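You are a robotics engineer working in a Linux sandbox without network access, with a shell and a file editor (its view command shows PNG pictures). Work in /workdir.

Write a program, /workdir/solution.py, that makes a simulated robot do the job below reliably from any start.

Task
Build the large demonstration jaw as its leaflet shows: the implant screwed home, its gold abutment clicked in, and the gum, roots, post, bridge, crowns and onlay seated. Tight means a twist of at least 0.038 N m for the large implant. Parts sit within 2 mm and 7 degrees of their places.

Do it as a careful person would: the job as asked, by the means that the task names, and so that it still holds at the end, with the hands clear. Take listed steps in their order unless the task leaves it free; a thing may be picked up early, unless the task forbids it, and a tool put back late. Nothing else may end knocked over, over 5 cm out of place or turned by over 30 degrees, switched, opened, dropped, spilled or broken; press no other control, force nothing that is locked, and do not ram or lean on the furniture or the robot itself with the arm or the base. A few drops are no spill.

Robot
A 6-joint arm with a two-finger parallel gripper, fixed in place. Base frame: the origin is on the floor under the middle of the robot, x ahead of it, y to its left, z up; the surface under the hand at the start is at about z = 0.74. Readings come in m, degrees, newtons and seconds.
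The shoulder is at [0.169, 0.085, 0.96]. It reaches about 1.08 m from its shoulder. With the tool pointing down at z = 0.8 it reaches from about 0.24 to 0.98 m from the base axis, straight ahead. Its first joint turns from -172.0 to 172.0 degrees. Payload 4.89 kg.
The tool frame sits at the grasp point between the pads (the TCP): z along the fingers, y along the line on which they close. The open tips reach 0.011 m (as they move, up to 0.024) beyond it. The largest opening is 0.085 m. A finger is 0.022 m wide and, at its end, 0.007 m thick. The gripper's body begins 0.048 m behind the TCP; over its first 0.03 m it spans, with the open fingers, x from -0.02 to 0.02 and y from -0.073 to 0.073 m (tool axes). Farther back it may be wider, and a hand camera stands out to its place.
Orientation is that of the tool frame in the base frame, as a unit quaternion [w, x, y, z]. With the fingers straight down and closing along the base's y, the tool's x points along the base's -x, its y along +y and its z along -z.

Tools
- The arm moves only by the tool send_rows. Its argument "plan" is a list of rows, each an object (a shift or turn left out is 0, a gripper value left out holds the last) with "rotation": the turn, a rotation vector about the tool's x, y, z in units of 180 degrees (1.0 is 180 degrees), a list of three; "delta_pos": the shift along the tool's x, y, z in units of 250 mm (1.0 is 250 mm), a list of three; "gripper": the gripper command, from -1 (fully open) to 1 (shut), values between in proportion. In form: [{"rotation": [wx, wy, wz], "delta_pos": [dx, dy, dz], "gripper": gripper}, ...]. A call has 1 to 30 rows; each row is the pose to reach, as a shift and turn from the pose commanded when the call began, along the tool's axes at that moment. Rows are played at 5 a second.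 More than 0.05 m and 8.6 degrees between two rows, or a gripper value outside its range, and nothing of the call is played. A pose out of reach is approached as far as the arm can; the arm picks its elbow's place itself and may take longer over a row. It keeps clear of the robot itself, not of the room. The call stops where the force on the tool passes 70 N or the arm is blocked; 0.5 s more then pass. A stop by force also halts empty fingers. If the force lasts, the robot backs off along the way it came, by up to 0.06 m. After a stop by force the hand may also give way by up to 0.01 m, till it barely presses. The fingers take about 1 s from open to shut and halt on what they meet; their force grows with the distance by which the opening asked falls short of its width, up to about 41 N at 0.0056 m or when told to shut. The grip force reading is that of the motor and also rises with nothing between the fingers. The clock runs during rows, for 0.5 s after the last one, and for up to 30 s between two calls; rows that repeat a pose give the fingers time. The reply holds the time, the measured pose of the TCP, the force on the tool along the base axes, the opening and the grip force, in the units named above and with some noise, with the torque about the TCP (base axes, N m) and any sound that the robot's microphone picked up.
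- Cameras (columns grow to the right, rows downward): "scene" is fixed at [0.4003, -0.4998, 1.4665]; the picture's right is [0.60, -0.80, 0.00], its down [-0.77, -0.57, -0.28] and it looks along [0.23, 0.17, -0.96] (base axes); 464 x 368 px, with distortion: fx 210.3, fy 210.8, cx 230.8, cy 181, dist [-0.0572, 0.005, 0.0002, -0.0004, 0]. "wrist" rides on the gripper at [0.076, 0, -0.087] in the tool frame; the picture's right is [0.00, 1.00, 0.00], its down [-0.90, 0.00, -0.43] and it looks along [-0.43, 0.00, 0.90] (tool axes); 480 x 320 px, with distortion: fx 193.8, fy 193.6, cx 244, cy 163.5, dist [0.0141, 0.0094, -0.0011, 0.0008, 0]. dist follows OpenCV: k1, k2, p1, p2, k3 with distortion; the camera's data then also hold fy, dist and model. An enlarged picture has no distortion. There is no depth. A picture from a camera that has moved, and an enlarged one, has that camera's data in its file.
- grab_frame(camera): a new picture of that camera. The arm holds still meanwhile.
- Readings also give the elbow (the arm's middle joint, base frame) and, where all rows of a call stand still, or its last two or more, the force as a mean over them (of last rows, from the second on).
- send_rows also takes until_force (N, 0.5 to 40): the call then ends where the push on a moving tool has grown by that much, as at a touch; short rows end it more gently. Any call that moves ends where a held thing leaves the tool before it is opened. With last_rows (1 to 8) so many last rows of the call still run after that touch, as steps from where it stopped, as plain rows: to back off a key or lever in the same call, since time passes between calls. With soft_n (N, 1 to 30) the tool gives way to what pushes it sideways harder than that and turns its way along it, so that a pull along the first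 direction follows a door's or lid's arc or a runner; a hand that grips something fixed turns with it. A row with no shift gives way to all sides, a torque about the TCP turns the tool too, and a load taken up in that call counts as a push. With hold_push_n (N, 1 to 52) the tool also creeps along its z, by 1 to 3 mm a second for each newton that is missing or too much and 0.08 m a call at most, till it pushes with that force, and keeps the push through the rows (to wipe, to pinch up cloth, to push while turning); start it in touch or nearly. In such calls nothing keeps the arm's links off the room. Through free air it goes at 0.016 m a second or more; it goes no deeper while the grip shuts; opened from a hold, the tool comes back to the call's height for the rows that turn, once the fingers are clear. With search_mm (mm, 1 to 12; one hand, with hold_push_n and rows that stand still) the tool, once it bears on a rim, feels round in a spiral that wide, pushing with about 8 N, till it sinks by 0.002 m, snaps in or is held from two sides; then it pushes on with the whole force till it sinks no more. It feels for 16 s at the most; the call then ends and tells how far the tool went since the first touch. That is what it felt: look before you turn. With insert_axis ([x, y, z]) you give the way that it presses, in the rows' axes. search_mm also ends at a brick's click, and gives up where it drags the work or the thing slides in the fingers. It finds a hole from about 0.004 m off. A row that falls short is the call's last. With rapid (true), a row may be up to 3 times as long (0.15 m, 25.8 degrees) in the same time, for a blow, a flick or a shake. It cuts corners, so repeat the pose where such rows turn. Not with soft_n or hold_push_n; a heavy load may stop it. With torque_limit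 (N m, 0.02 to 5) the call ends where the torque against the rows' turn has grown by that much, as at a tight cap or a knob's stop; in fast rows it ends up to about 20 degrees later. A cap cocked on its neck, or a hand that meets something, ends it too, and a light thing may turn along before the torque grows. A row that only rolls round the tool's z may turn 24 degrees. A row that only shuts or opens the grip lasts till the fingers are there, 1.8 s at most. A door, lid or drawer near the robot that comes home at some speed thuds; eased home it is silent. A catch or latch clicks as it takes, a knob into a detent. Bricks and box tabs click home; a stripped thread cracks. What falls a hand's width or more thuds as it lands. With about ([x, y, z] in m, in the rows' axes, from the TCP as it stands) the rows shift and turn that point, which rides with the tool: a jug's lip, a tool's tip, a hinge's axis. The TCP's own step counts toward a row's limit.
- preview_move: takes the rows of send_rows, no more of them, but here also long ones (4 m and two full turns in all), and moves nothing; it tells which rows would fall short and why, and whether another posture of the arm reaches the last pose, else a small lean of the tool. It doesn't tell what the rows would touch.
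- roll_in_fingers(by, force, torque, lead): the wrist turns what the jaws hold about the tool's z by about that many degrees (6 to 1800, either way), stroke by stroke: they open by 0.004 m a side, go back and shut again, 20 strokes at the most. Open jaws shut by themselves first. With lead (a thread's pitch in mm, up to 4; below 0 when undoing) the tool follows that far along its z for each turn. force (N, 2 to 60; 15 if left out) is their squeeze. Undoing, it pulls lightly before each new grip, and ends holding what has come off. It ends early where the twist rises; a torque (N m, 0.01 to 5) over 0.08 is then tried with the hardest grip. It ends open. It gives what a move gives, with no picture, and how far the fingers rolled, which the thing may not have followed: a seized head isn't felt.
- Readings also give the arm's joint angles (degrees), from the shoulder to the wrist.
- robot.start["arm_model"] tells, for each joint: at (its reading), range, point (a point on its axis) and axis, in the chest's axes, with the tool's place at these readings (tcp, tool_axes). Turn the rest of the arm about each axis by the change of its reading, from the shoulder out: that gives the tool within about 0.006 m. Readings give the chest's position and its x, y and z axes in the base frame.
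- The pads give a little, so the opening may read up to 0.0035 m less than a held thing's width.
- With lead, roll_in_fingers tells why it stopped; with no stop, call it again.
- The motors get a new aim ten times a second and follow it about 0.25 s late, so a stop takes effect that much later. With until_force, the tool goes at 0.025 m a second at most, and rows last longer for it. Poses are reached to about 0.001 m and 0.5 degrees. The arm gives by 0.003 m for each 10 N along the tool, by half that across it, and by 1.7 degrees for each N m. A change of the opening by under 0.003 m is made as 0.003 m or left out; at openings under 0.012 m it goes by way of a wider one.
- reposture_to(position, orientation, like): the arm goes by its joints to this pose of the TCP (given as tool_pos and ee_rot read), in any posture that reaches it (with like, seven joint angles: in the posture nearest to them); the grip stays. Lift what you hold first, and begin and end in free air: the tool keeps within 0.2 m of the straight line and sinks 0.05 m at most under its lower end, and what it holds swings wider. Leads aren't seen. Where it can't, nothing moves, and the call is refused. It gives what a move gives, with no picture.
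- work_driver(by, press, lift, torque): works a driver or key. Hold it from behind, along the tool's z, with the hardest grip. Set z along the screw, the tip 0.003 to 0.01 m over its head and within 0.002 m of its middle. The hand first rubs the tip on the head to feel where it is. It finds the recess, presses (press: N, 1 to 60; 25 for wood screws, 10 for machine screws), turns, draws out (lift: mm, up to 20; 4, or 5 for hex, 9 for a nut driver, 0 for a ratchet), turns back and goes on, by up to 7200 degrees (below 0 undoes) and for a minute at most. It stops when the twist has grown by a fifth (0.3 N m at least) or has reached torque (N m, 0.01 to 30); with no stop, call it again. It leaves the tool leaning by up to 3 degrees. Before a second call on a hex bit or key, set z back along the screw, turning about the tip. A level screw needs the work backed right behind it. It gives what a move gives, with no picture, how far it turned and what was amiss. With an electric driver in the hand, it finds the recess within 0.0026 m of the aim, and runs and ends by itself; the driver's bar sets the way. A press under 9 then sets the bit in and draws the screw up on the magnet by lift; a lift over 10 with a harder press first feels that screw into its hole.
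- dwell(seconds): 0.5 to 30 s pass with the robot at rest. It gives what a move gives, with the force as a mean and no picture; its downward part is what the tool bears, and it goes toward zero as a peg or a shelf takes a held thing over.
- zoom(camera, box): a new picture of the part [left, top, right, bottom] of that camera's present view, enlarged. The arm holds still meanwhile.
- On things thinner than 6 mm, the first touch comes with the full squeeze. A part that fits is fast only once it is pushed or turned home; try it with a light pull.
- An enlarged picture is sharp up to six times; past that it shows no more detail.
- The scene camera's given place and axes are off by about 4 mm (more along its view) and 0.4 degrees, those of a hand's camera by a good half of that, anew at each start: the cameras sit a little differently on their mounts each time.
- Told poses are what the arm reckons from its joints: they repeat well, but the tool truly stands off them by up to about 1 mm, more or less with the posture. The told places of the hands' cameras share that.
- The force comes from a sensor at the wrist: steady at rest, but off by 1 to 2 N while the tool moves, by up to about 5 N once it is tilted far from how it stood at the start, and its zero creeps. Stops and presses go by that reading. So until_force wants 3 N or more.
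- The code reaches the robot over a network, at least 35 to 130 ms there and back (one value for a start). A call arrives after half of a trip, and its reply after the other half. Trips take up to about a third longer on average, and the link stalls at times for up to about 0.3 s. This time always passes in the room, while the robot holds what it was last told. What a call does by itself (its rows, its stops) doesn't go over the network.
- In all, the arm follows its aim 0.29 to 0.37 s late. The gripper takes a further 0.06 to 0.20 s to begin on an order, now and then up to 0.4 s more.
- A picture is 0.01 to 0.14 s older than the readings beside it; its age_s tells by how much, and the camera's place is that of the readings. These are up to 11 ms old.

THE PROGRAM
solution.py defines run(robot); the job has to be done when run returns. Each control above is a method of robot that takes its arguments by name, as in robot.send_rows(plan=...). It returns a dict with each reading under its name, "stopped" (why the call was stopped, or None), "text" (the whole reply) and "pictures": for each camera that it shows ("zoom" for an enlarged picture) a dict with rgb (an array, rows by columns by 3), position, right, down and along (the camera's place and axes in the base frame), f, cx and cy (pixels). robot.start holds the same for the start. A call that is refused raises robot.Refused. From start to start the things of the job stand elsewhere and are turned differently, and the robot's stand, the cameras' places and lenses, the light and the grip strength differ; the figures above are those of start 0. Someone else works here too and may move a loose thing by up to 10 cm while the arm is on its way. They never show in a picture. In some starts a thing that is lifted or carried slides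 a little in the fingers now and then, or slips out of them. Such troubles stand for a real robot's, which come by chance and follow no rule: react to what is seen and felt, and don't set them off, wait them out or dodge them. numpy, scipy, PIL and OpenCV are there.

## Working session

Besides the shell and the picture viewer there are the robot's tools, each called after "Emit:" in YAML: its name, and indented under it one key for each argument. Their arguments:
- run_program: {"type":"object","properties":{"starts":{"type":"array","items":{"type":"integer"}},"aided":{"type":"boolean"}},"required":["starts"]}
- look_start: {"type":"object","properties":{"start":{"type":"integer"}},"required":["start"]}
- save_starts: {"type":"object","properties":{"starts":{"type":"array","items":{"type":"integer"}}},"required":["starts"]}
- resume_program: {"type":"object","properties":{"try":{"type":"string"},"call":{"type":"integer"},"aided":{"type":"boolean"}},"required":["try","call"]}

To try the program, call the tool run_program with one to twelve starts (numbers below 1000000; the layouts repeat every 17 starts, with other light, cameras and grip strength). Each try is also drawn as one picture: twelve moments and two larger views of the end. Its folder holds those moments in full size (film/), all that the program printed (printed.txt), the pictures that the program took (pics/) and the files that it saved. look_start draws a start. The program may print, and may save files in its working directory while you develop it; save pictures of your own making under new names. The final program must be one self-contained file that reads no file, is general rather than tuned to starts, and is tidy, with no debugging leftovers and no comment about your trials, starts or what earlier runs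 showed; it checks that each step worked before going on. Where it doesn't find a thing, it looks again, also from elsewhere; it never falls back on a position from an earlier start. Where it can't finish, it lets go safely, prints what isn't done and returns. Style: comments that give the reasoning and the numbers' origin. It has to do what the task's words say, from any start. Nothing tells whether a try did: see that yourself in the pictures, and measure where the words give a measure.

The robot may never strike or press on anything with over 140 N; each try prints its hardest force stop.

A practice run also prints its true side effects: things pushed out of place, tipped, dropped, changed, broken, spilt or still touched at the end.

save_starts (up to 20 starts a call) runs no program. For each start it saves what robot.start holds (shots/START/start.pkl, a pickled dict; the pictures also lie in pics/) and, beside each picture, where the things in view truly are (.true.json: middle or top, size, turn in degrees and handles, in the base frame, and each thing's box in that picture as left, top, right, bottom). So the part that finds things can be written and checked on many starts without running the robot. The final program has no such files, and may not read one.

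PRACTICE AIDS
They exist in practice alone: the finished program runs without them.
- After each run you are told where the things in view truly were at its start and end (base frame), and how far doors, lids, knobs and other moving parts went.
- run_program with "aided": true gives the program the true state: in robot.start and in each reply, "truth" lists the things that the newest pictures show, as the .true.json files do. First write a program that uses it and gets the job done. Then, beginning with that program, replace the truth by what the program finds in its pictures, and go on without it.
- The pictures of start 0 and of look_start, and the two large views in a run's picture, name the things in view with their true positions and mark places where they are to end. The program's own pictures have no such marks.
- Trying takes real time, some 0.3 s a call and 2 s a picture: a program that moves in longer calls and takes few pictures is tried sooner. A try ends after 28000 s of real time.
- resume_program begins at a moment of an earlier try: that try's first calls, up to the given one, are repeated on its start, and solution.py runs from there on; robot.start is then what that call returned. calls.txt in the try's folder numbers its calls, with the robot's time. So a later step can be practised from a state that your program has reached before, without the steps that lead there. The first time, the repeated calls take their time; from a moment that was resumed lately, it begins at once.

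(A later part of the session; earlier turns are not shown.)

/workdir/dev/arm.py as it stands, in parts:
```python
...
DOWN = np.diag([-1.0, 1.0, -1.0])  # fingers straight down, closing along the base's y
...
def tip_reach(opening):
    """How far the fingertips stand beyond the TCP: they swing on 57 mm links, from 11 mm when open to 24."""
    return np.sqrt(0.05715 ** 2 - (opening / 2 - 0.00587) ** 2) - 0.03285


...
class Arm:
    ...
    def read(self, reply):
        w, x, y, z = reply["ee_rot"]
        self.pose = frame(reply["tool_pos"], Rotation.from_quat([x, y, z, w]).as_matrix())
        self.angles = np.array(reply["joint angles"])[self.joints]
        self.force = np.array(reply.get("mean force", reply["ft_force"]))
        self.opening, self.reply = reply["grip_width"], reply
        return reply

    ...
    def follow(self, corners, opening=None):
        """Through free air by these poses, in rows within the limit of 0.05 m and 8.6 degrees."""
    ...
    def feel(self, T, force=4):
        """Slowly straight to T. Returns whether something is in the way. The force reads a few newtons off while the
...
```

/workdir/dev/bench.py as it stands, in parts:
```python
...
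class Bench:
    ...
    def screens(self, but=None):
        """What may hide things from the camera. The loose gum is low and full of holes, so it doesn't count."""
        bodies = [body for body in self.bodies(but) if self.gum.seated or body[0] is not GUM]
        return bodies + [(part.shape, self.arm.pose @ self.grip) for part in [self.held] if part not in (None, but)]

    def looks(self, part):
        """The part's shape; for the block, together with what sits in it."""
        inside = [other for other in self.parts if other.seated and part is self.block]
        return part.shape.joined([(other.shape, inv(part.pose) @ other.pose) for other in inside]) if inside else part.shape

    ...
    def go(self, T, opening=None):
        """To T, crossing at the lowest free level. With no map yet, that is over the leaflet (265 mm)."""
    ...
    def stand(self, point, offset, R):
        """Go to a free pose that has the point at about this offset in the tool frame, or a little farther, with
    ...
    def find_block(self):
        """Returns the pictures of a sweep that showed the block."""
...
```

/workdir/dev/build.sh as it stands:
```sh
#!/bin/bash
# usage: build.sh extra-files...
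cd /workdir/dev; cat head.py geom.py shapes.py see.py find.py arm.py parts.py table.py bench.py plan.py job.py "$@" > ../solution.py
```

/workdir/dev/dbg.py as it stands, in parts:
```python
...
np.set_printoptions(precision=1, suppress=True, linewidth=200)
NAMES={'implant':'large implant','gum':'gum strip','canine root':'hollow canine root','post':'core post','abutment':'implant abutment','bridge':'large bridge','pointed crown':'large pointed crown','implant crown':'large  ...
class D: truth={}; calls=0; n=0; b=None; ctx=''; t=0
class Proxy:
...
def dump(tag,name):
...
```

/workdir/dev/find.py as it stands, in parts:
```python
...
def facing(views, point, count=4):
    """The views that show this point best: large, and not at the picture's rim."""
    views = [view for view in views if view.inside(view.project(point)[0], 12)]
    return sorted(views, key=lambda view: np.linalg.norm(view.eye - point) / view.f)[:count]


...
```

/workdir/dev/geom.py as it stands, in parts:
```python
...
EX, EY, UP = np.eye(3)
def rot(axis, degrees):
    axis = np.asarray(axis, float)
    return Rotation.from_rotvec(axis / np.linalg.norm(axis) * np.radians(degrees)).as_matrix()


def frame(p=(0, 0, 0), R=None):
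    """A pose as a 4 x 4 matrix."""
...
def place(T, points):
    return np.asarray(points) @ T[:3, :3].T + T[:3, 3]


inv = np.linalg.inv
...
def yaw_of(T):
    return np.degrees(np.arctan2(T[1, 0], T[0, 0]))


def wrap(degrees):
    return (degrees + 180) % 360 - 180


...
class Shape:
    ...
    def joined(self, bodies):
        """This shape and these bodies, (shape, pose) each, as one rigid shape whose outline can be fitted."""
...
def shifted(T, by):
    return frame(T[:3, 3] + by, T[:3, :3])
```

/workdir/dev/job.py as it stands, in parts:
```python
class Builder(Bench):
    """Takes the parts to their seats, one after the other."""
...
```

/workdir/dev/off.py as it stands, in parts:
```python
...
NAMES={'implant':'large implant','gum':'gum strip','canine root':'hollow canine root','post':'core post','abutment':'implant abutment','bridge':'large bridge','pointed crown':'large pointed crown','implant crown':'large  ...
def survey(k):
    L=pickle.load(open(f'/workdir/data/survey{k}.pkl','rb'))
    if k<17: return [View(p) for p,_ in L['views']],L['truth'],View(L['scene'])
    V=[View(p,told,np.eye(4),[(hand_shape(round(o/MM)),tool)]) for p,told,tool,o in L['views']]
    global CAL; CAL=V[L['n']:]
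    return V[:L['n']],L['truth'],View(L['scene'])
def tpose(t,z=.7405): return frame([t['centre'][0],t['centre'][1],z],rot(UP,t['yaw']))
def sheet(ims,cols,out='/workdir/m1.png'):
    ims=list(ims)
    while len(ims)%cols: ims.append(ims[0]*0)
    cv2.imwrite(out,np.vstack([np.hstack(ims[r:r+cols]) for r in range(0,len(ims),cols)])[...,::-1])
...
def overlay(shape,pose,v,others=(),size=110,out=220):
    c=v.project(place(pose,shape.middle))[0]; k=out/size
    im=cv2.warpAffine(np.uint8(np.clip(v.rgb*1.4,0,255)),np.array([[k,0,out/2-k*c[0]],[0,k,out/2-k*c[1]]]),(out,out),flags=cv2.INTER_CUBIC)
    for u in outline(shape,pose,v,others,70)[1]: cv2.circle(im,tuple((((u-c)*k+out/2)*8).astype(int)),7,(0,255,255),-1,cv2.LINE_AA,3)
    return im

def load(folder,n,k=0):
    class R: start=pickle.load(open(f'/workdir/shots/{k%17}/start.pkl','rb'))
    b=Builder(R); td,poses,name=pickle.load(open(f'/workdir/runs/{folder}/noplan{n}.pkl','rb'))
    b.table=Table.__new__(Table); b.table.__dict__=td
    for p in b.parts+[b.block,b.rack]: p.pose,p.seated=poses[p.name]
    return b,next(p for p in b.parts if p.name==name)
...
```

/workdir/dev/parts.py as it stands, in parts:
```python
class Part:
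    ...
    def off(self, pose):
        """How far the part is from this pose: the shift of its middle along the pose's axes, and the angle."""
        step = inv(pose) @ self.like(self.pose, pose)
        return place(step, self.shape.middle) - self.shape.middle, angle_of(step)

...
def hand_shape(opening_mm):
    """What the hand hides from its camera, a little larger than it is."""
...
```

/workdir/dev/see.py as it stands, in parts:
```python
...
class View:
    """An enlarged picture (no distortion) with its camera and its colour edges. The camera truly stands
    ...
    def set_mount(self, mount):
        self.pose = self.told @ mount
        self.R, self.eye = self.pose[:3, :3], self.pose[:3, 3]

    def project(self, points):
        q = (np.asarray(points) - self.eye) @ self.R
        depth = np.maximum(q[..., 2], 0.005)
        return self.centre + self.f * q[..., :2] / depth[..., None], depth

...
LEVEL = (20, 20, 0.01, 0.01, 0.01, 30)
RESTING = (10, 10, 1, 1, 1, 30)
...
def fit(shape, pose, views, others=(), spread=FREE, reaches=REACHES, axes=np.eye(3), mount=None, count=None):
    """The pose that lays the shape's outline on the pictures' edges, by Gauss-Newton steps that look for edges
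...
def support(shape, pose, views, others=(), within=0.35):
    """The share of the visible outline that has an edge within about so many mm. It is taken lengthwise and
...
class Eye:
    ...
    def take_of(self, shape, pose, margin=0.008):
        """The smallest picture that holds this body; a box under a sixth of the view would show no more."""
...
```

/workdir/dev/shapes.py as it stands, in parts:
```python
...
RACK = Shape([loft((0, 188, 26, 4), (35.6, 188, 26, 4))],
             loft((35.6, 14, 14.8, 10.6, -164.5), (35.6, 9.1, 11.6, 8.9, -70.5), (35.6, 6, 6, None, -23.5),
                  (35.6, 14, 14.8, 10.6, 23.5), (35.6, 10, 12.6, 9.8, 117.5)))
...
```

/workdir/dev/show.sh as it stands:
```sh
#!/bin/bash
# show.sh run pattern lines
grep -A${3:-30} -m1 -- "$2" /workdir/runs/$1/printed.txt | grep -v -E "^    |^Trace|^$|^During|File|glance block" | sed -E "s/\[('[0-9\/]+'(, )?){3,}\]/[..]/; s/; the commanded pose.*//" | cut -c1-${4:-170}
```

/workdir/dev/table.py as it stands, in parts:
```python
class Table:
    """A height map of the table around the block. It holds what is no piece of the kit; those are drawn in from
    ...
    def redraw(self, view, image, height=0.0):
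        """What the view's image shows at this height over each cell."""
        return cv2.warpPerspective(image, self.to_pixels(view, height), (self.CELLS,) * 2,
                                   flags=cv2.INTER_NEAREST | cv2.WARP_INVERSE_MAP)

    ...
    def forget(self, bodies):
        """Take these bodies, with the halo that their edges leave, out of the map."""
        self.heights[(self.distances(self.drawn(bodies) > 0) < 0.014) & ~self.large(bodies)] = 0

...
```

```bash
cd /workdir/dev; cat > t_sweep.py <<'EOF'
exec(open('/workdir/dev/off.py').read())
def swept(folder,n):
    state,mount,vs,truth=pickle.load(open(f'/workdir/runs/{folder}/sweep{n}.pkl','rb'))
    k=int(folder.split('start')[1])
    class R: start=pickle.load(open(f'/workdir/shots/{k%17}/start.pkl','rb'))
    b=Builder(R); b.eye.mount=mount
    for p in b.parts+[b.block,b.rack]: p.pose,p.seated,p.brought,p.not_at=state[p.name][:4]
    V=[View({'rgb':cv2.imdecode(png,1),'f':f,'cx':c[0],'cy':c[1]},told,mount,[(hand_shape(85),tool)]) for png,told,f,c,tool in vs]
    b.sweep=lambda block:V; b.table=True
    return b,V,truth
def wrong(b,truth):
    out=[]
    for p in b.parts:
        t=truth.get(NAMES.get(p.name,p.name))
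        if t and not p.seated and (p.pose is None or np.linalg.norm(p.middle-t['centre'])>.012):
            out.append((p.name,'true',place(inv(b.block.pose),t['centre'])*1000//1,t['tilt'],p.pose is not None and place(inv(b.block.pose),p.middle)*1000//1))
    return out
def crops(V,point,size=120,out=240,n=4):
    ims=[]
    for v in facing(V,point,n):
        c=v.project(point)[0]; k=out/size
        ims.append(cv2.warpAffine(np.uint8(np.clip(v.rgb*1.3,0,255)),np.array([[k,0,out/2-k*c[0]],[0,k,out/2-k*c[1]]]),(out,out),flags=cv2.INTER_CUBIC))
    return ims+[ims[0]*0]*(n-len(ims))
if __name__=='__main__':
    for a in sys.argv[1:]:
        f,n=a.split(':'); b,V,truth=swept('029_start'+f if '_' not in f else f,int(n)); t0=time.time(); b.survey(); print(a,'%.0fs'%(time.time()-t0),wrong(b,truth),flush=True)
EOF
grep -h "^survey" /workdir/runs/029_*/printed.txt | wc -l; for d in /workdir/runs/029_*; do echo $d; grep "^survey" $d/printed.txt | grep -v '\[\]$' | sed -E "s/mount \[[^]]*\]//; s/'err \[[^]]*\] yaw -?[0-9]+ tilt/'/g" | cut -c1-130 | head -12; done
cat > /tmp/v.py <<'EOF'
exec(open('/workdir/dev/t_sweep.py').read().split("if __name__")[0])
ims=[]
for f,n,name in (('45',2,'pointed crown'),('53',3,'abutment'),('43',5,'implant'),('40',2,'implant')):
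    b,V,T=swept('029_start'+f,n); ims+=crops(V,np.array(T[NAMES.get(name,name)]['centre']))
sheet(ims,4)
EOF
python3 /tmp/v.py
```

```text
119
/workdir/runs/029_start39
/workdir/runs/029_start40
survey 240 #2  [('implant', 'MISSING')]
survey 320 #3  [('implant', 'MISSING')]
survey 456 #4  [('implant', 'MISSING'), ('abutment', ' 0/1')]
survey 523 #5  [('implant', 'MISSING'), ('abutment', ' 0/0')]
survey 566 #6  [('implant', 'MISSING')]
survey 609 #7  [('implant', 'MISSING')]
survey 652 #8  [('implant', 'MISSING'), ('abutment', ' 0/58')]
survey 696 #9  [('implant', 'MISSING'), ('abutment', ' 0/0')]
survey 757 #10  [('implant', 'MISSING'), ('abutment', 'MISSING')]
survey 800 #11  [('implant', 'MISSING'), ('abutment', 'MISSING'), ('bridge', ' 79/78')]
survey 843 #12  [('implant', 'MISSING'), ('abutment', 'MISSING'), ('bridge', ' 79/78')]
survey 886 #13  [('implant', 'MISSING'), ('abutment', 'MISSING'), ('bridge', ' 79/78')]
/workdir/runs/029_start41
/workdir/runs/029_start43
survey 46 #1  [('implant', 'MISSING'), ('gum', 'MISSING'), ('canine root', 'MISSING'), ('premolar root', 'MISSING'), ('molar root'
survey 97 #2  [('implant', ' 84/61'), ('pointed crown', ' 0/0'), ('onlay', ' 0/29')]
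survey 141 #3  [('molar root', ' 0/180'), ('onlay', ' 0/39')]
survey 185 #4  [('molar root', 'MISSING')]
survey 269 #5  [('implant', ' 0/61'), ('molar root', ' 0/179')]
survey 434 #7  [('molar root', ' 0/180'), ('abutment', ' 0/104')]
survey 519 #8  [('abutment', ' 0/0')]
survey 567 #9  [('molar root', ' 0/0')]
survey 618 #10  [('drilled molar', ' 0/97'), ('onlay', ' 0/0')]
survey 691 #11  [('pointed crown', ' 0/99'), ('implant crown', ' 0/0')]
survey 878 #14  [('post', ' 94/0'), ('abutment', ' 0/0')]
survey 921 #15  [('post', ' 94/95')]
/workdir/runs/029_start45
survey 453 #2  [('pointed crown', ' 105/0')]
survey 496 #3  [('pointed crown', ' 105/0'), ('implant crown', ' 0/0')]
survey 539 #4  [('pointed crown', ' 105/0')]
survey 584 #5  [('pointed crown', ' 105/0')]
survey 627 #6  [('pointed crown', ' 105/0')]
survey 670 #7  [('pointed crown', ' 105/73')]
/workdir/runs/029_start46
survey 280 #4  [('canine root', ' 82/2')]
survey 323 #5  [('canine root', ' 82/1')]
survey 366 #6  [('canine root', ' 82/2')]
survey 452 #8  [('canine root', ' 82/1')]
survey 604 #9  [('canine root', 'MISSING'), ('post', ' 0/95')]
survey 647 #10  [('canine root', 'MISSING'), ('post', ' 0/94')]
survey 690 #11  [('canine root', 'MISSING'), ('post', ' 0/94')]
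survey 733 #12  [('canine root', 'MISSING'), ('post', ' 0/95')]
survey 776 #13  [('canine root', 'MISSING'), ('post', ' 0/70')]
survey 819 #14  [('canine root', 'MISSING')]
survey 988 #15  [('canine root', 'MISSING'), ('post', 'MISSING'), ('pointed crown', ' 63/90')]
survey 1033 #16  [('canine root', 'MISSING'), ('post', 'MISSING')]
/workdir/runs/029_start49
survey 45 #1  [('implant', 'MISSING'), ('gum', 'MISSING'), ('canine root', 'MISSING'), ('premolar root', 'MISSING'), ('molar root'
survey 91 #2  [('implant', 'MISSING'), ('gum', 'MISSING'), ('canine root', 'MISSING'), ('premolar root', 'MISSING'), ('molar root'
survey 142 #3  [('implant', 'MISSING'), ('gum', 'MISSING'), ('canine root', 'MISSING'), ('premolar root', 'MISSING'), ('molar root
survey 193 #4  [('implant', ' 64/86')]
survey 238 #5  [('implant', ' 64/99'), ('pointed crown', ' 0/0')]
survey 450 #8  [('canine root', ' 0/1'), ('pointed crown', ' 0/102')]
survey 493 #9  [('canine root', ' 0/2')]
survey 1091 #18  [('abutment', ' 0/104')]
survey 1134 #19  [('abutment', 'MISSING')]
survey 1171 #20  [('abutment', 'MISSING')]
survey 1208 #21  [('abutment', ' 0/104')]
survey 1251 #22  [('abutment', ' 0/58')]
/workdir/runs/029_start53
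survey 422 #3  [('abutment', ' 0/104')]
survey 466 #4  [('abutment', ' 0/58')]
survey 503 #5  [('abutment', ' 0/104')]
survey 540 #6  [('abutment', ' 0/104')]
survey 584 #7  [('abutment', ' 0/58')]
survey 621 #8  [('abutment', ' 0/58')]
survey 755 #9  [('abutment', 'MISSING')]
survey 860 #10  [('abutment', 'MISSING')]
```

View /workdir/m1.png

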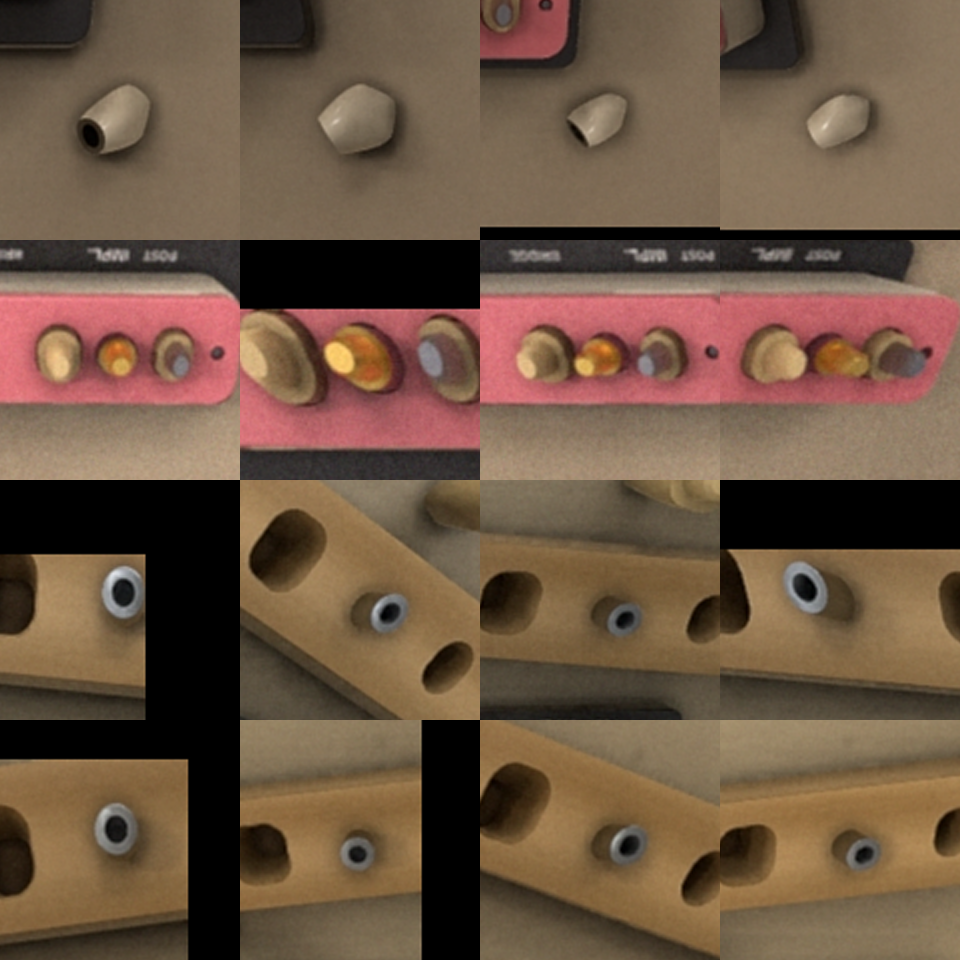

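```bash
cd /workdir/dev; ./show.sh 029_start43 "" 21 230; echo; head -32 /workdir/runs/029_start49/printed.txt | sed -E "s/\[('[0-9\/]+'(, )?){3,}\]/[..]/; s/; the commanded pose.*//" | cut -c1-150; head -8 /workdir/runs/029_start43/printed.txt | cut -c1-100
```

```text
survey 46 #1 mount [-0.7 -3.6 -1.8] [('implant', 'MISSING'), ('gum', 'MISSING'), ('canine root', 'MISSING'), ('premolar root', 'MISSING'), ('molar root', 'MISSING'), ('drilled molar', 'MISSING'), ('post', 'MISSING'), ('abutment', 
implant: the block has moved
survey 97 #2 mount [ 0.5 -4.1 -7.9] [('implant', 'err [  31.6 -160.1    5.4] yaw -45 tilt 84/61'), ('pointed crown', 'err [-55.   79.8   6.6] yaw -5 tilt 0/0'), ('onlay', 'err [  1.7 329.9   5.8] yaw -90 tilt 0/29')]
 inspect implant [..] LOST
implant: the implant is not where it was thought to be
survey 141 #3 mount [ 0.5 -4.1 -7.9] [('molar root', 'err [236.6 303.7   0.3] yaw 103 tilt 0/180'), ('onlay', 'err [  3.  327.2   7.7] yaw 176 tilt 0/39')]
   ## MOVED large implant [ 37. -87.   0.] tilt 84 call 147
 inspect implant [..] LOST
implant: the implant is not where it was thought to be
survey 185 #4 mount [ 0.5 -4.1 -7.9] [('molar root', 'MISSING')]
 inspect implant [..] [-127.3  134.5    7.1] err [-0.   0.3 -0.4] yaw -84 tilt 84/83 call 191
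  plan implant (array([185.1, -45.9,   5.1]), '85') 1s
  glance implant ['69'] [-0.   0.1  0. ] 0.07
  hold 43.7 of 44.1 lean 0 call 197
  in hand [..] [ 0.6 -0.2  0. ] [ 0.1 -0.  -0.3] err [-0.5  0.8  0.1] yaw -89 tilt 87/85
  lower True [-1.8  0.3  0.2] short 1.4 [-0.3 -0.1  0.3] call 203
 inspect implant [..] [167.5 -35.4   6.9] err [ 0.5  0.1 -0.6] yaw -87 tilt 84/83 call 211
  plan implant (array([ -43.1, -100.7,    7.9]), '0') 0s
  glance implant ['53'] [ 0.3  0.2 -0. ] 0.04
  hold 14.8 of 14.8 lean 35 call 217
  glance rack ['78'] [-0.1  0.2 -0. ] 0.03

survey 45 #1 mount [-0.1 -1.7  0.6] [('implant', 'MISSING'), ('gum', 'MISSING'), ('canine root', 'MISSING'), ('premolar root', 'MISSING'), ('molar roo
implant: the block has moved
survey 91 #2 mount [-2.5  1.8  3.1] [('implant', 'MISSING'), ('gum', 'MISSING'), ('canine root', 'MISSING'), ('premolar root', 'MISSING'), ('molar roo
implant: the block has moved
   ## MOVED demonstration jaw block [28. 86.  0.] tilt 0 call 138
  sight block ['2'] False
  glance block ['2'] [0. 0. 0.] 0.00
survey 142 #3 mount [-4.   2.2  3.6] [('implant', 'MISSING'), ('gum', 'MISSING'), ('canine root', 'MISSING'), ('premolar root', 'MISSING'), ('molar ro
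implant: the block has moved
  glance block ['64'] [ 0.2 -0.   0. ] 0.01
survey 193 #4 mount [-4.   2.5  2.1] [('implant', 'err [-87.6 401.6  -6.6] yaw -173 tilt 64/86')]
 inspect implant [..] LOST
implant: the implant is not where it was thought to be
survey 238 #5 mount [-4.   2.5  2.1] [('implant', 'err [ -56.6 -106.1   -2.8] yaw 7 tilt 64/99'), ('pointed crown', 'err [136.8  47.7   7.2] yaw 4 til
 inspect implant [..] LOST
implant: the implant is not where it was thought to be
survey 281 #6 mount [-4.   2.5  2.1] []
 inspect implant [..] [151.3 117.8  12.6] err [ 0.7 -1.1 -0.8] yaw -176 tilt 64/64 call 287
  plan implant (array([  69.4, -141.8,    7.9]), '0') 0s
  glance implant ['50'] [-0.5 -0.  -0. ] 0.51
  hold 14.7 of 14.9 lean 12 call 293
   ## DROP implant from [  57.4 -149.1  119.2] w 0 call 298
implant: the arm was stopped on its way (the held thing left the tool)
survey 335 #7 mount [-4.   2.5  2.1] []
   ## LIES implant [  69.1 -142.2   29.4] tilt 0 found
 inspect implant ['67/67'] [  69.2 -141.3   30.3] err [ 0.9 -0.1  0.9] yaw 148 tilt 0/1 call 341
  glance implant ['75'] [-0.5  0.2 -0. ] 0.01
  hold 14.7 of 14.8 lean 1 call 346
  glance block ['58'] [-0.2 -0.2  0. ] 0.10
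  in hand [..] [ 0.1 -0.3  0.2] [-0.6 -0.5  0. ] err [-0.3 -0.9 -0.4] yaw 147 tilt 1/1
  lower True [-0.2  0.1  6.5] short 0.0 [ 0.1 -0.4  1.3] call 354
  sight block ['57'] [-0.1  0.3  0. ]
survey 46 #1 mount [-0.7 -3.6 -1.8] [('implant', 'MISSING'), ('gum', 'MISSING'), ('canine root', 'MI
implant: the block has moved
  glance block ['74'] [ 0.5 -0.3  0. ] 0.02
survey 97 #2 mount [ 0.5 -4.1 -7.9] [('implant', 'err [  31.6 -160.1    5.4] yaw -45 tilt 84/61'), (
 inspect implant ['22/23', '30/31', '30/31', '31/30', '31/30'] LOST
implant: the implant is not where it was thought to be
survey 141 #3 mount [ 0.5 -4.1 -7.9] [('molar root', 'err [236.6 303.7   0.3] yaw 103 tilt 0/180'), 
   ## MOVED large implant [ 37. -87.   0.] tilt 84 call 147
```

```bash
cd /workdir/dev; export OMP_NUM_THREADS=1 OPENBLAS_NUM_THREADS=1; cat > /tmp/v.py <<'EOF'
exec(open('/workdir/dev/t_sweep.py').read().split("if __name__")[0])
def plot(b,T,spots):
    t=b.table; im=np.zeros((620,620,3),np.uint8); n=0; acc=np.zeros((620,620,3)); w=np.zeros((620,620,1))+1e-6
    for v in t.views:
        rays=v.rays(np.dstack(np.meshgrid(*map(np.arange,v.size)))); wt=np.float32((rays[...,2]**2/(rays**2).sum(-1))**12)
        ww=t.redraw(v,wt,.012)[...,None]; acc+=t.redraw(v,v.rgb,.012)*ww; w+=ww
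    im=np.uint8(np.clip(acc/w*1.4,0,255)); im=cv2.resize(im,None,fx=1.6,fy=1.6,interpolation=cv2.INTER_CUBIC)
    px=lambda p:tuple(int(x) for x in ((p-t.corner)[:2]/t.CELL*1.6))
    for s in spots: cv2.circle(im,px(s),4,(255,0,0),1)
    for p in b.parts+[b.block,b.rack]:
        if p.pose is not None:
            cv2.polylines(im,[cv2.convexHull(np.array([px(q) for q in place(p.pose,p.shape.points)]))],True,(0,255,255),1); cv2.putText(im,p.name[:7],px(p.middle),0,.4,(255,255,255),1)
    return im[176:816,176:816][::-1].copy() if 0 else im[176:816,176:816]
ims=[]
for a in sys.argv[1:]:
    f,n=a.split(':'); b,V,T=swept('029_start'+f,int(n)); S=[]; old=Table.spots
    def spots(s,bodies):
        r=old(s,bodies); S.append(r); return r
    Table.spots=spots; t0=time.time(); b.survey(); Table.spots=old
    print(a,'%.0fs'%(time.time()-t0),[len(s) for s in S],wrong(b,T),'rack',b.rack.pose is not None and ((b.rack.middle-T['root rack']['centre'])*1000,wrap(yaw_of(b.rack.pose)-T['root rack']['yaw']))); ims.append(plot(b,T,S[0]))
sheet(ims,2)
EOF
cp /tmp/v.py t_plot.py; python3 t_plot.py 43:3 45:2 49:5 43:5
```

```text
Still running in the background as job /tmp/bash_jobs.1000/ec93932af4ef (pid 8786).
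```

View /workdir/m1.png

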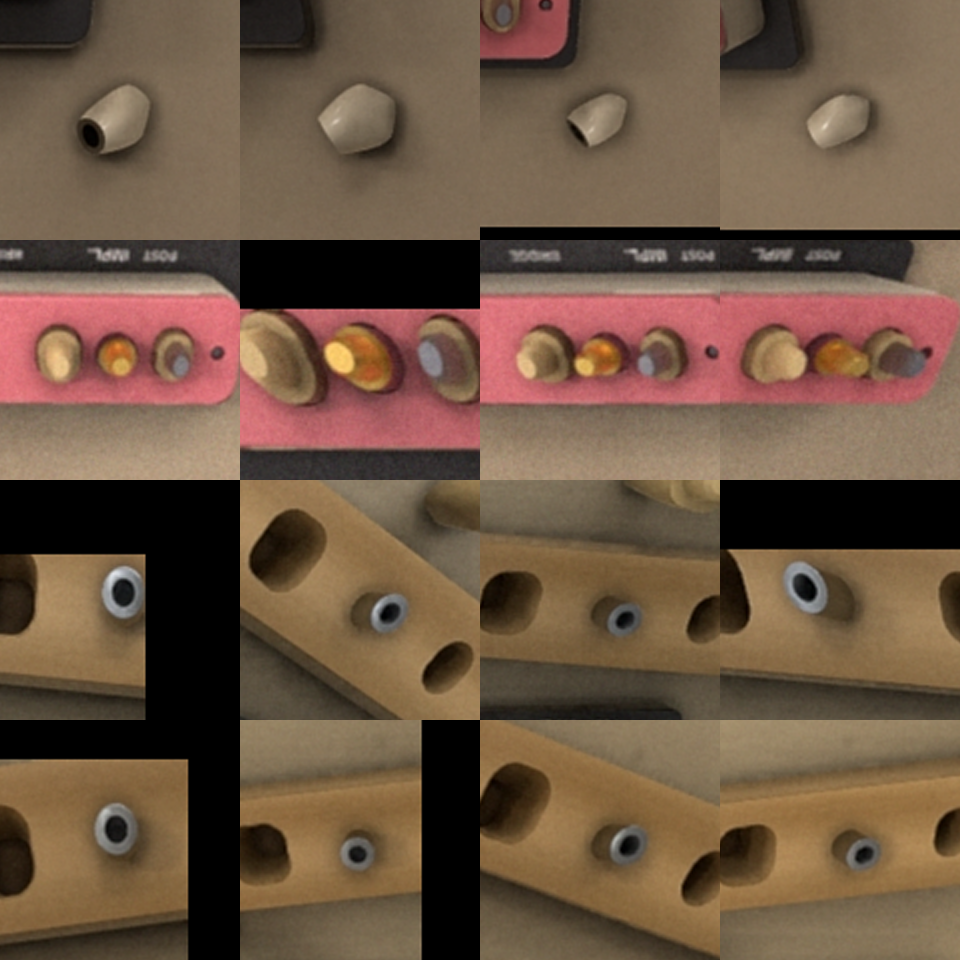

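```bash
cat /tmp/bash_jobs.1000/ec93932af4ef/stdout /tmp/bash_jobs.1000/ec93932af4ef/stderr
```

```text
43:3 227s [12, 6] [('molar root', 'true', array([ -65., -159.,   29.]), 0, array([-344.,  106.,   29.])), ('onlay', 'true', array([ 142., -119.,   39.]), 0, array([-183.,  -85.,   47.]))] rack (array([ 1.23,  1.45, -0.7 ]), np.float64(-0.6114445870290979))
45:2 14s [7] [('pointed crown', 'true', array([-128.,   66.,   10.]), 105, array([-66., -72.,  15.]))] rack (array([-0.58,  1.07, -1.2 ]), np.float64(0.5022544065477064))
49:5 62s [16, 9] [('implant', 'true', array([149., 117.,  13.]), 64, array([254.,  57.,  10.])), ('pointed crown', 'true', array([279., -78.,  16.]), 0, array([235.,  60.,  23.]))] rack (array([-0.75, -1.01, -0.6 ]), np.float64(-0.08928490707785386))
43:5 316s [8, 5] [('implant', 'true', array([ -42., -102.,   29.]), 0, array([-54., 123.,  13.])), ('molar root', 'true', array([ -64., -159.,   29.]), 0, array([-262., -134.,   28.]))] rack (array([ 1.13,  1.57, -0.7 ]), np.float64(0.09884446921105905))
```

View /workdir/m1.png

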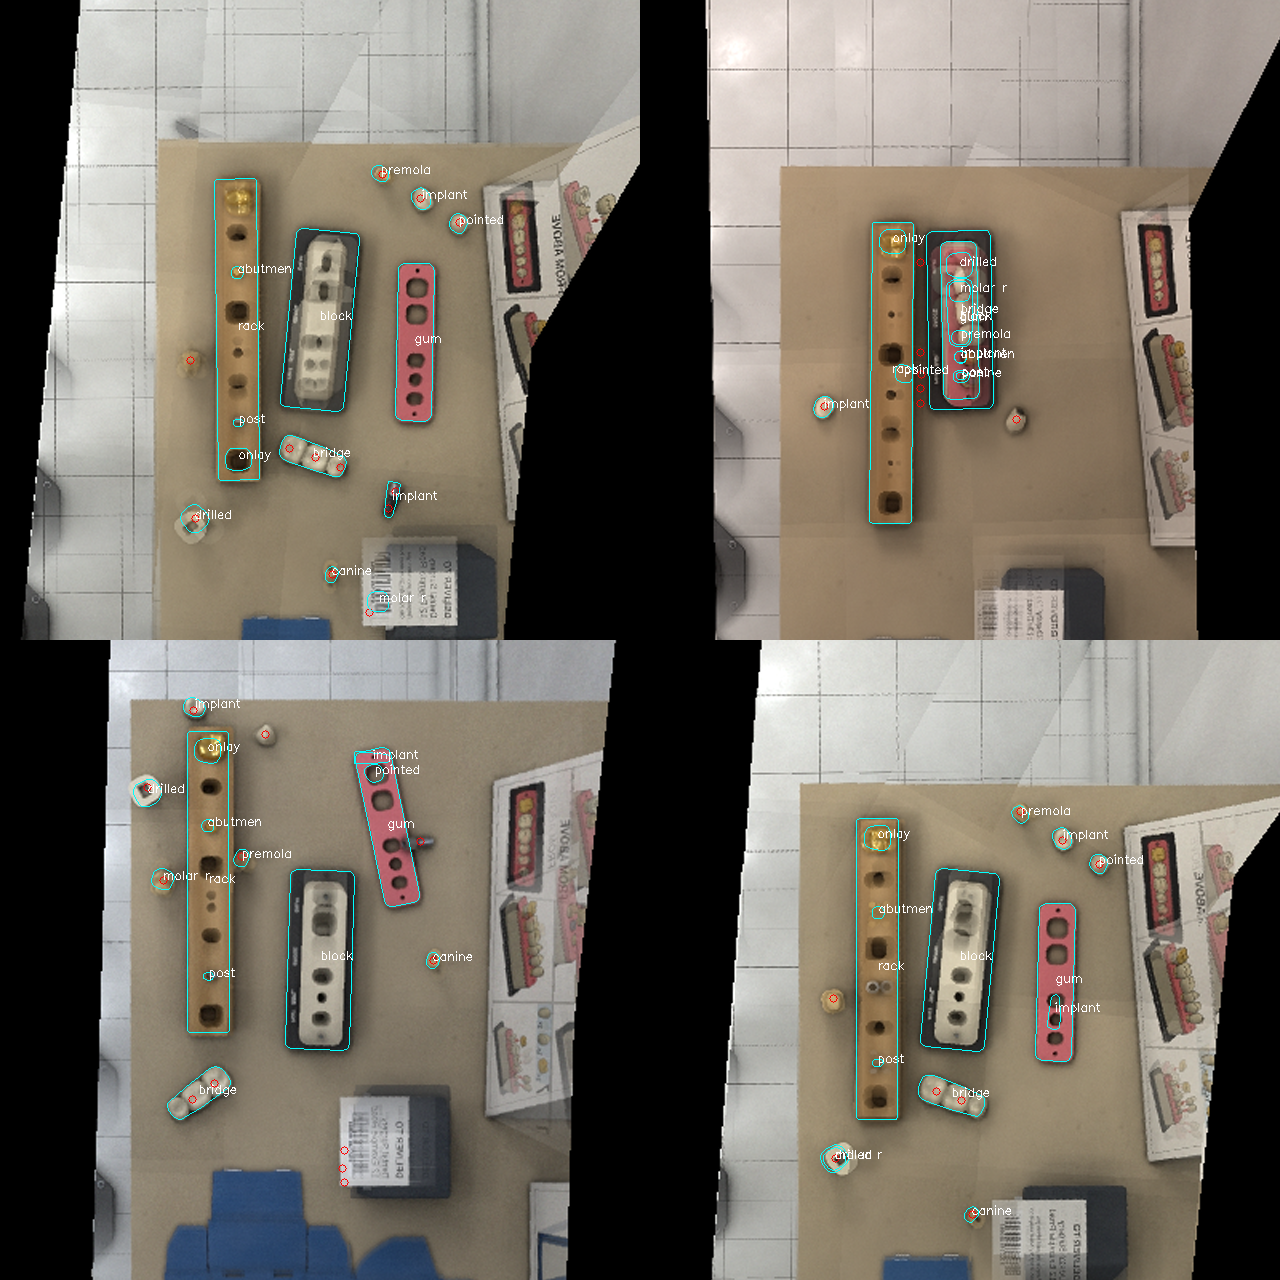

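```bash
cd /workdir/dev; export OMP_NUM_THREADS=1 OPENBLAS_NUM_THREADS=1; cat > /tmp/v.py <<'EOF'
exec(open('/workdir/dev/t_sweep.py').read().split("if __name__")[0])
ims=[]
for f,n,name in (('43',3,'molar root'),('43',3,'onlay'),('49',5,'pointed crown'),('43',5,'implant'),('53',3,'abutment')):
    b,V,T=swept('029_start'+f,n); p=next(p for p in b.parts if p.name==name); t=T[NAMES.get(name,name)]
    R=rot(UP,t['yaw']); P=frame(np.array(t['centre'])-R@p.shape.middle,R); p.pose=None; O=b.screens(); near=facing(V,P[:3,3])
    Q=fit(p.shape,P,near,O,RESTING)
    print(f,name,'%.2f %.2f'%(support(p.shape,P,near,O,.6),support(p.shape,Q,near,O,.6)),(Q-P)[:3,3]*1000,[ '%.2f>%.2f %s'%(support(p.shape,Q,[v],O,.6),support(p.shape,S,[v],O,.6),((S-Q)[:2,3]*1000).round(1)) for v in near for S in [fit(p.shape,Q,[v],O,(3,3,.01,.01,.01,.01))]])
    ims+=[overlay(p.shape,Q,v,O,90,240) for v in near]+[np.zeros((240,240,3),np.uint8)]*(4-len(near))
sheet(ims,4)
EOF
python3 /tmp/v.py
```

```text
43 molar root 0.29 0.31 [0.42 1.04 0.36] ['0.15>0.48 [1.6 1.2]', '0.30>0.53 [1.7 0.3]', '0.20>0.57 [0.3 1.9]', '0.51>0.53 [-0.1 -0.2]']
43 onlay 0.36 0.39 [ 0.78  0.73 -0.14] ['0.42>0.68 [ 1.1 -0. ]', '0.30>0.44 [-0.2  0.9]', '0.32>0.66 [ 1.6 -0.9]', '0.55>0.71 [-0.3 -1. ]']
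49 pointed crown 0.35 0.44 [-0.81 -0.42 -1.4 ] ['0.56>0.81 [0.5 0.3]', '0.67>0.71 [-0.4  0.1]', '0.31>0.33 [-0.3 -0.1]', '0.23>0.37 [-0.9 -0.1]']
43 implant 0.34 0.41 [-0.18  0.16  0.77] ['0.26>0.27 [-0.2  0.6]', '0.24>0.26 [0.3 1.1]', '0.32>0.35 [-0.1 -0.3]', '0.80>0.80 [0.  0.1]']
53 abutment 0.44 0.62 [ 0.18 -0.75 -0.41] ['0.53>0.54 [0.1 0.1]', '0.74>0.76 [-0.1 -0. ]', '0.66>0.68 [ 0.1 -0.2]', '0.51>0.62 [0.3 0.2]']
```

View /workdir/m1.png

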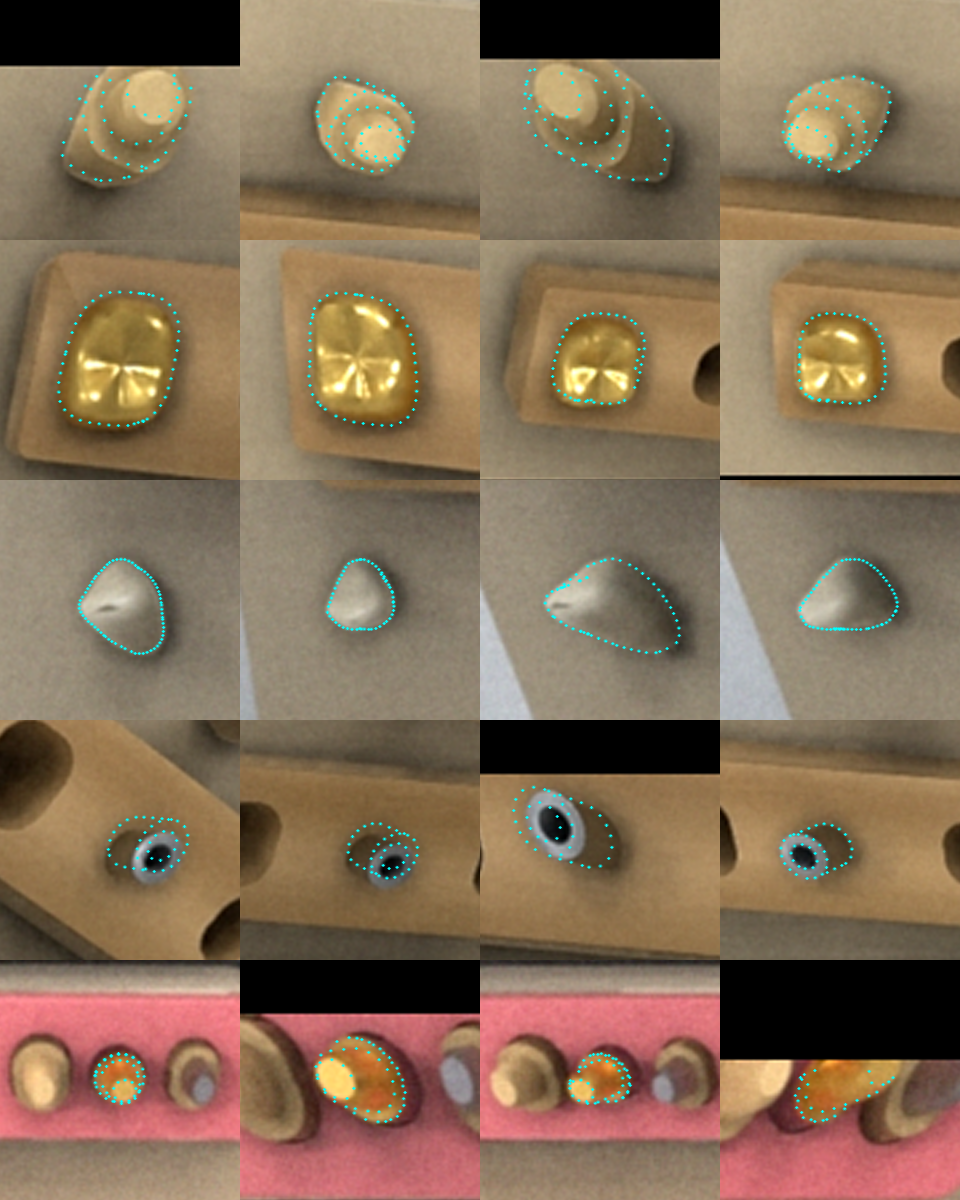

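```bash
cd /workdir/dev; export OMP_NUM_THREADS=1 OPENBLAS_NUM_THREADS=1; cat > /tmp/v.py <<'EOF'
exec(open('/workdir/dev/t_sweep.py').read().split("if __name__")[0])
def rv(T): return np.degrees(Rotation.from_matrix(T[:3,:3]).as_rotvec())
for a in sys.argv[1:]:
    f,n=a.split(':'); b,V,T=swept('029_start'+f,int(n)); m=b.eye.mount; lv=b.block.pose[2,3]
    B=fit(b.looks(b.block),b.block.pose,V,(),LEVEL); R=fit(RACK,tpose(T['root rack'],lv),V,(),LEVEL)
    def sup(): return np.array([support(s,P,[v],(),.6) for s,P in ((b.looks(b.block),B),(RACK,R)) for v in facing(V,P[:3,3],7)])*100//1
    print(a,'level %.1f'%(lv*1000),m[:3,3]*1000,rv(m),sup())
    for i in range(4):
        R,m=fit(RACK,R,V,(),LEVEL,(3,2,1.4),mount=m,count=300) if 0 else (fit(RACK,R,V,(),LEVEL),m)
        J=b.looks(b.block).joined([(RACK,inv(B)@R)]); B2,m=fit(J,B,V,(),LEVEL,(3,2,1.4,1,.7),mount=m); R=B2@inv(B)@R; B=B2
        for v in V: v.set_mount(m)
        B=fit(b.looks(b.block),B,V,(),LEVEL)
    print('              ',m[:3,3]*1000,rv(m),sup(),(B[:2,3]-T[NAMES['block']]['centre'][:2])*1000)
EOF
python3 /tmp/v.py 43:3 43:4 49:5 & python3 /tmp/v.py 45:2 53:3 46:2 > /tmp/o2; wait; cat /tmp/o2
```

```text
43:3 level 739.5 [ 0.54 -4.14 -7.9 ] [-0.56 -0.08  0.06] [30. 26. 22. 39. 59. 26. 30. 28. 22. 61. 36.  6. 30. 28.]
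               [ 0.22 -1.4  -6.75] [ 0.08  0.03 -0.33] [72. 71. 70. 68. 68. 64. 66. 77. 70. 79. 75. 17. 78. 72.] [0.18 0.09]
43:4 level 739.5 [ 0.54 -4.14 -7.9 ] [-0.56 -0.08  0.06] [59. 54. 37. 27. 19. 34. 22. 29. 63. 31. 31.]
               [ 1.09 -1.29 -6.45] [-0.04  0.06 -0.33] [67. 69. 66. 73. 68. 64. 67. 55. 69. 73. 67.] [0.82 1.3 ]
49:5 level 739.6 [-3.97  2.47  2.13] [-0.18  0.22  0.31] [67. 46. 69. 47. 55. 48.]
               [-15.18   6.     4.16] [-0.13  0.19  0.25] [67. 54. 69. 57. 56. 51.] [  4.1  -12.05]
45:2 level 739.0 [-2.21 -0.06 -8.31] [-0.11  0.19 -0.06] [64. 63. 62. 61. 69. 77. 62. 73. 75. 26. 76.]
               [-2.64 -0.13 -8.15] [-0.15  0.15 -0.  ] [62. 68. 65. 64. 73. 77. 74. 82. 73. 50. 79.] [0.   0.48]
53:3 level 739.4 [ 2.51 -3.66  3.34] [ 0.    0.05 -0.32] [57. 52. 52. 51. 56. 68. 59. 71. 49. 48. 51. 44.]
               [ 2.64 -2.74  3.9 ] [ 0.21  0.06 -0.31] [58. 53. 54. 52. 54. 67. 60. 72. 52. 55. 61. 55.] [ 0.25 -0.41]
46:2 level 739.3 [-2.16  0.06 -0.91] [-0.2   0.18  0.21] [82. 73. 78. 66. 66. 75. 74. 76. 79.]
               [-2.33  6.67  2.66] [-0.14  0.14  0.22] [81. 73. 78. 67. 78. 74. 74. 79. 81.] [ 6.24 -1.04]
```

```bash
cd /workdir/dev; cat > e4.py <<'EOF'

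# ---- development: calibration data ----
def pack(V): return [(cv2.imencode('.png',v.rgb)[1],v.told,v.f,v.centre,v.blockers[0][1]) for v in V]
def run(robot):
    D.t0=time.time(); D.file=open('replies.txt','w',buffering=1); D.log=[]; D.truth={}; D.calls=D.n=0; D.b=None
    s=Builder(Proxy(robot)); V=s.find_block(); T0=dict(D.truth); s.table=Table(V,s.block.pose); s.table.forget([s.block.body]); B=s.block.pose; R=B[:3,:3]; C=[]
    for turn,side in ((0,0.03),(90,0.076),(90,0),(180,0.03)):
        if s.stand(B[:3,3],np.array([side,0,0.14]),R@rot(UP,turn)@DOWN): C.append(s.eye.take_of(*s.block.body,0.015))
    T1=dict(D.truth); t=D.truth[NAMES['block']]; P=frame([*t['centre'][:2],.7405],rot(UP,t['yaw']))
    top=frame(place(P,[0.006,0,0.052+tip_reach(0)]),s.arm.aim[:3,:3]); s.go(shifted(top,UP*.03),0)
    s.arm.feel(shifted(top,-UP*.015),3); level=.7405+s.arm.pose[2,3]-top[2,3]; s.arm.follow([shifted(top,UP*.06)])
    pickle.dump((pack(V),pack(C),B,level,T0,T1),open('cal.pkl','wb')); print(level)
EOF
./build.sh dbg.py e4.py
```

```text
(no output)
```

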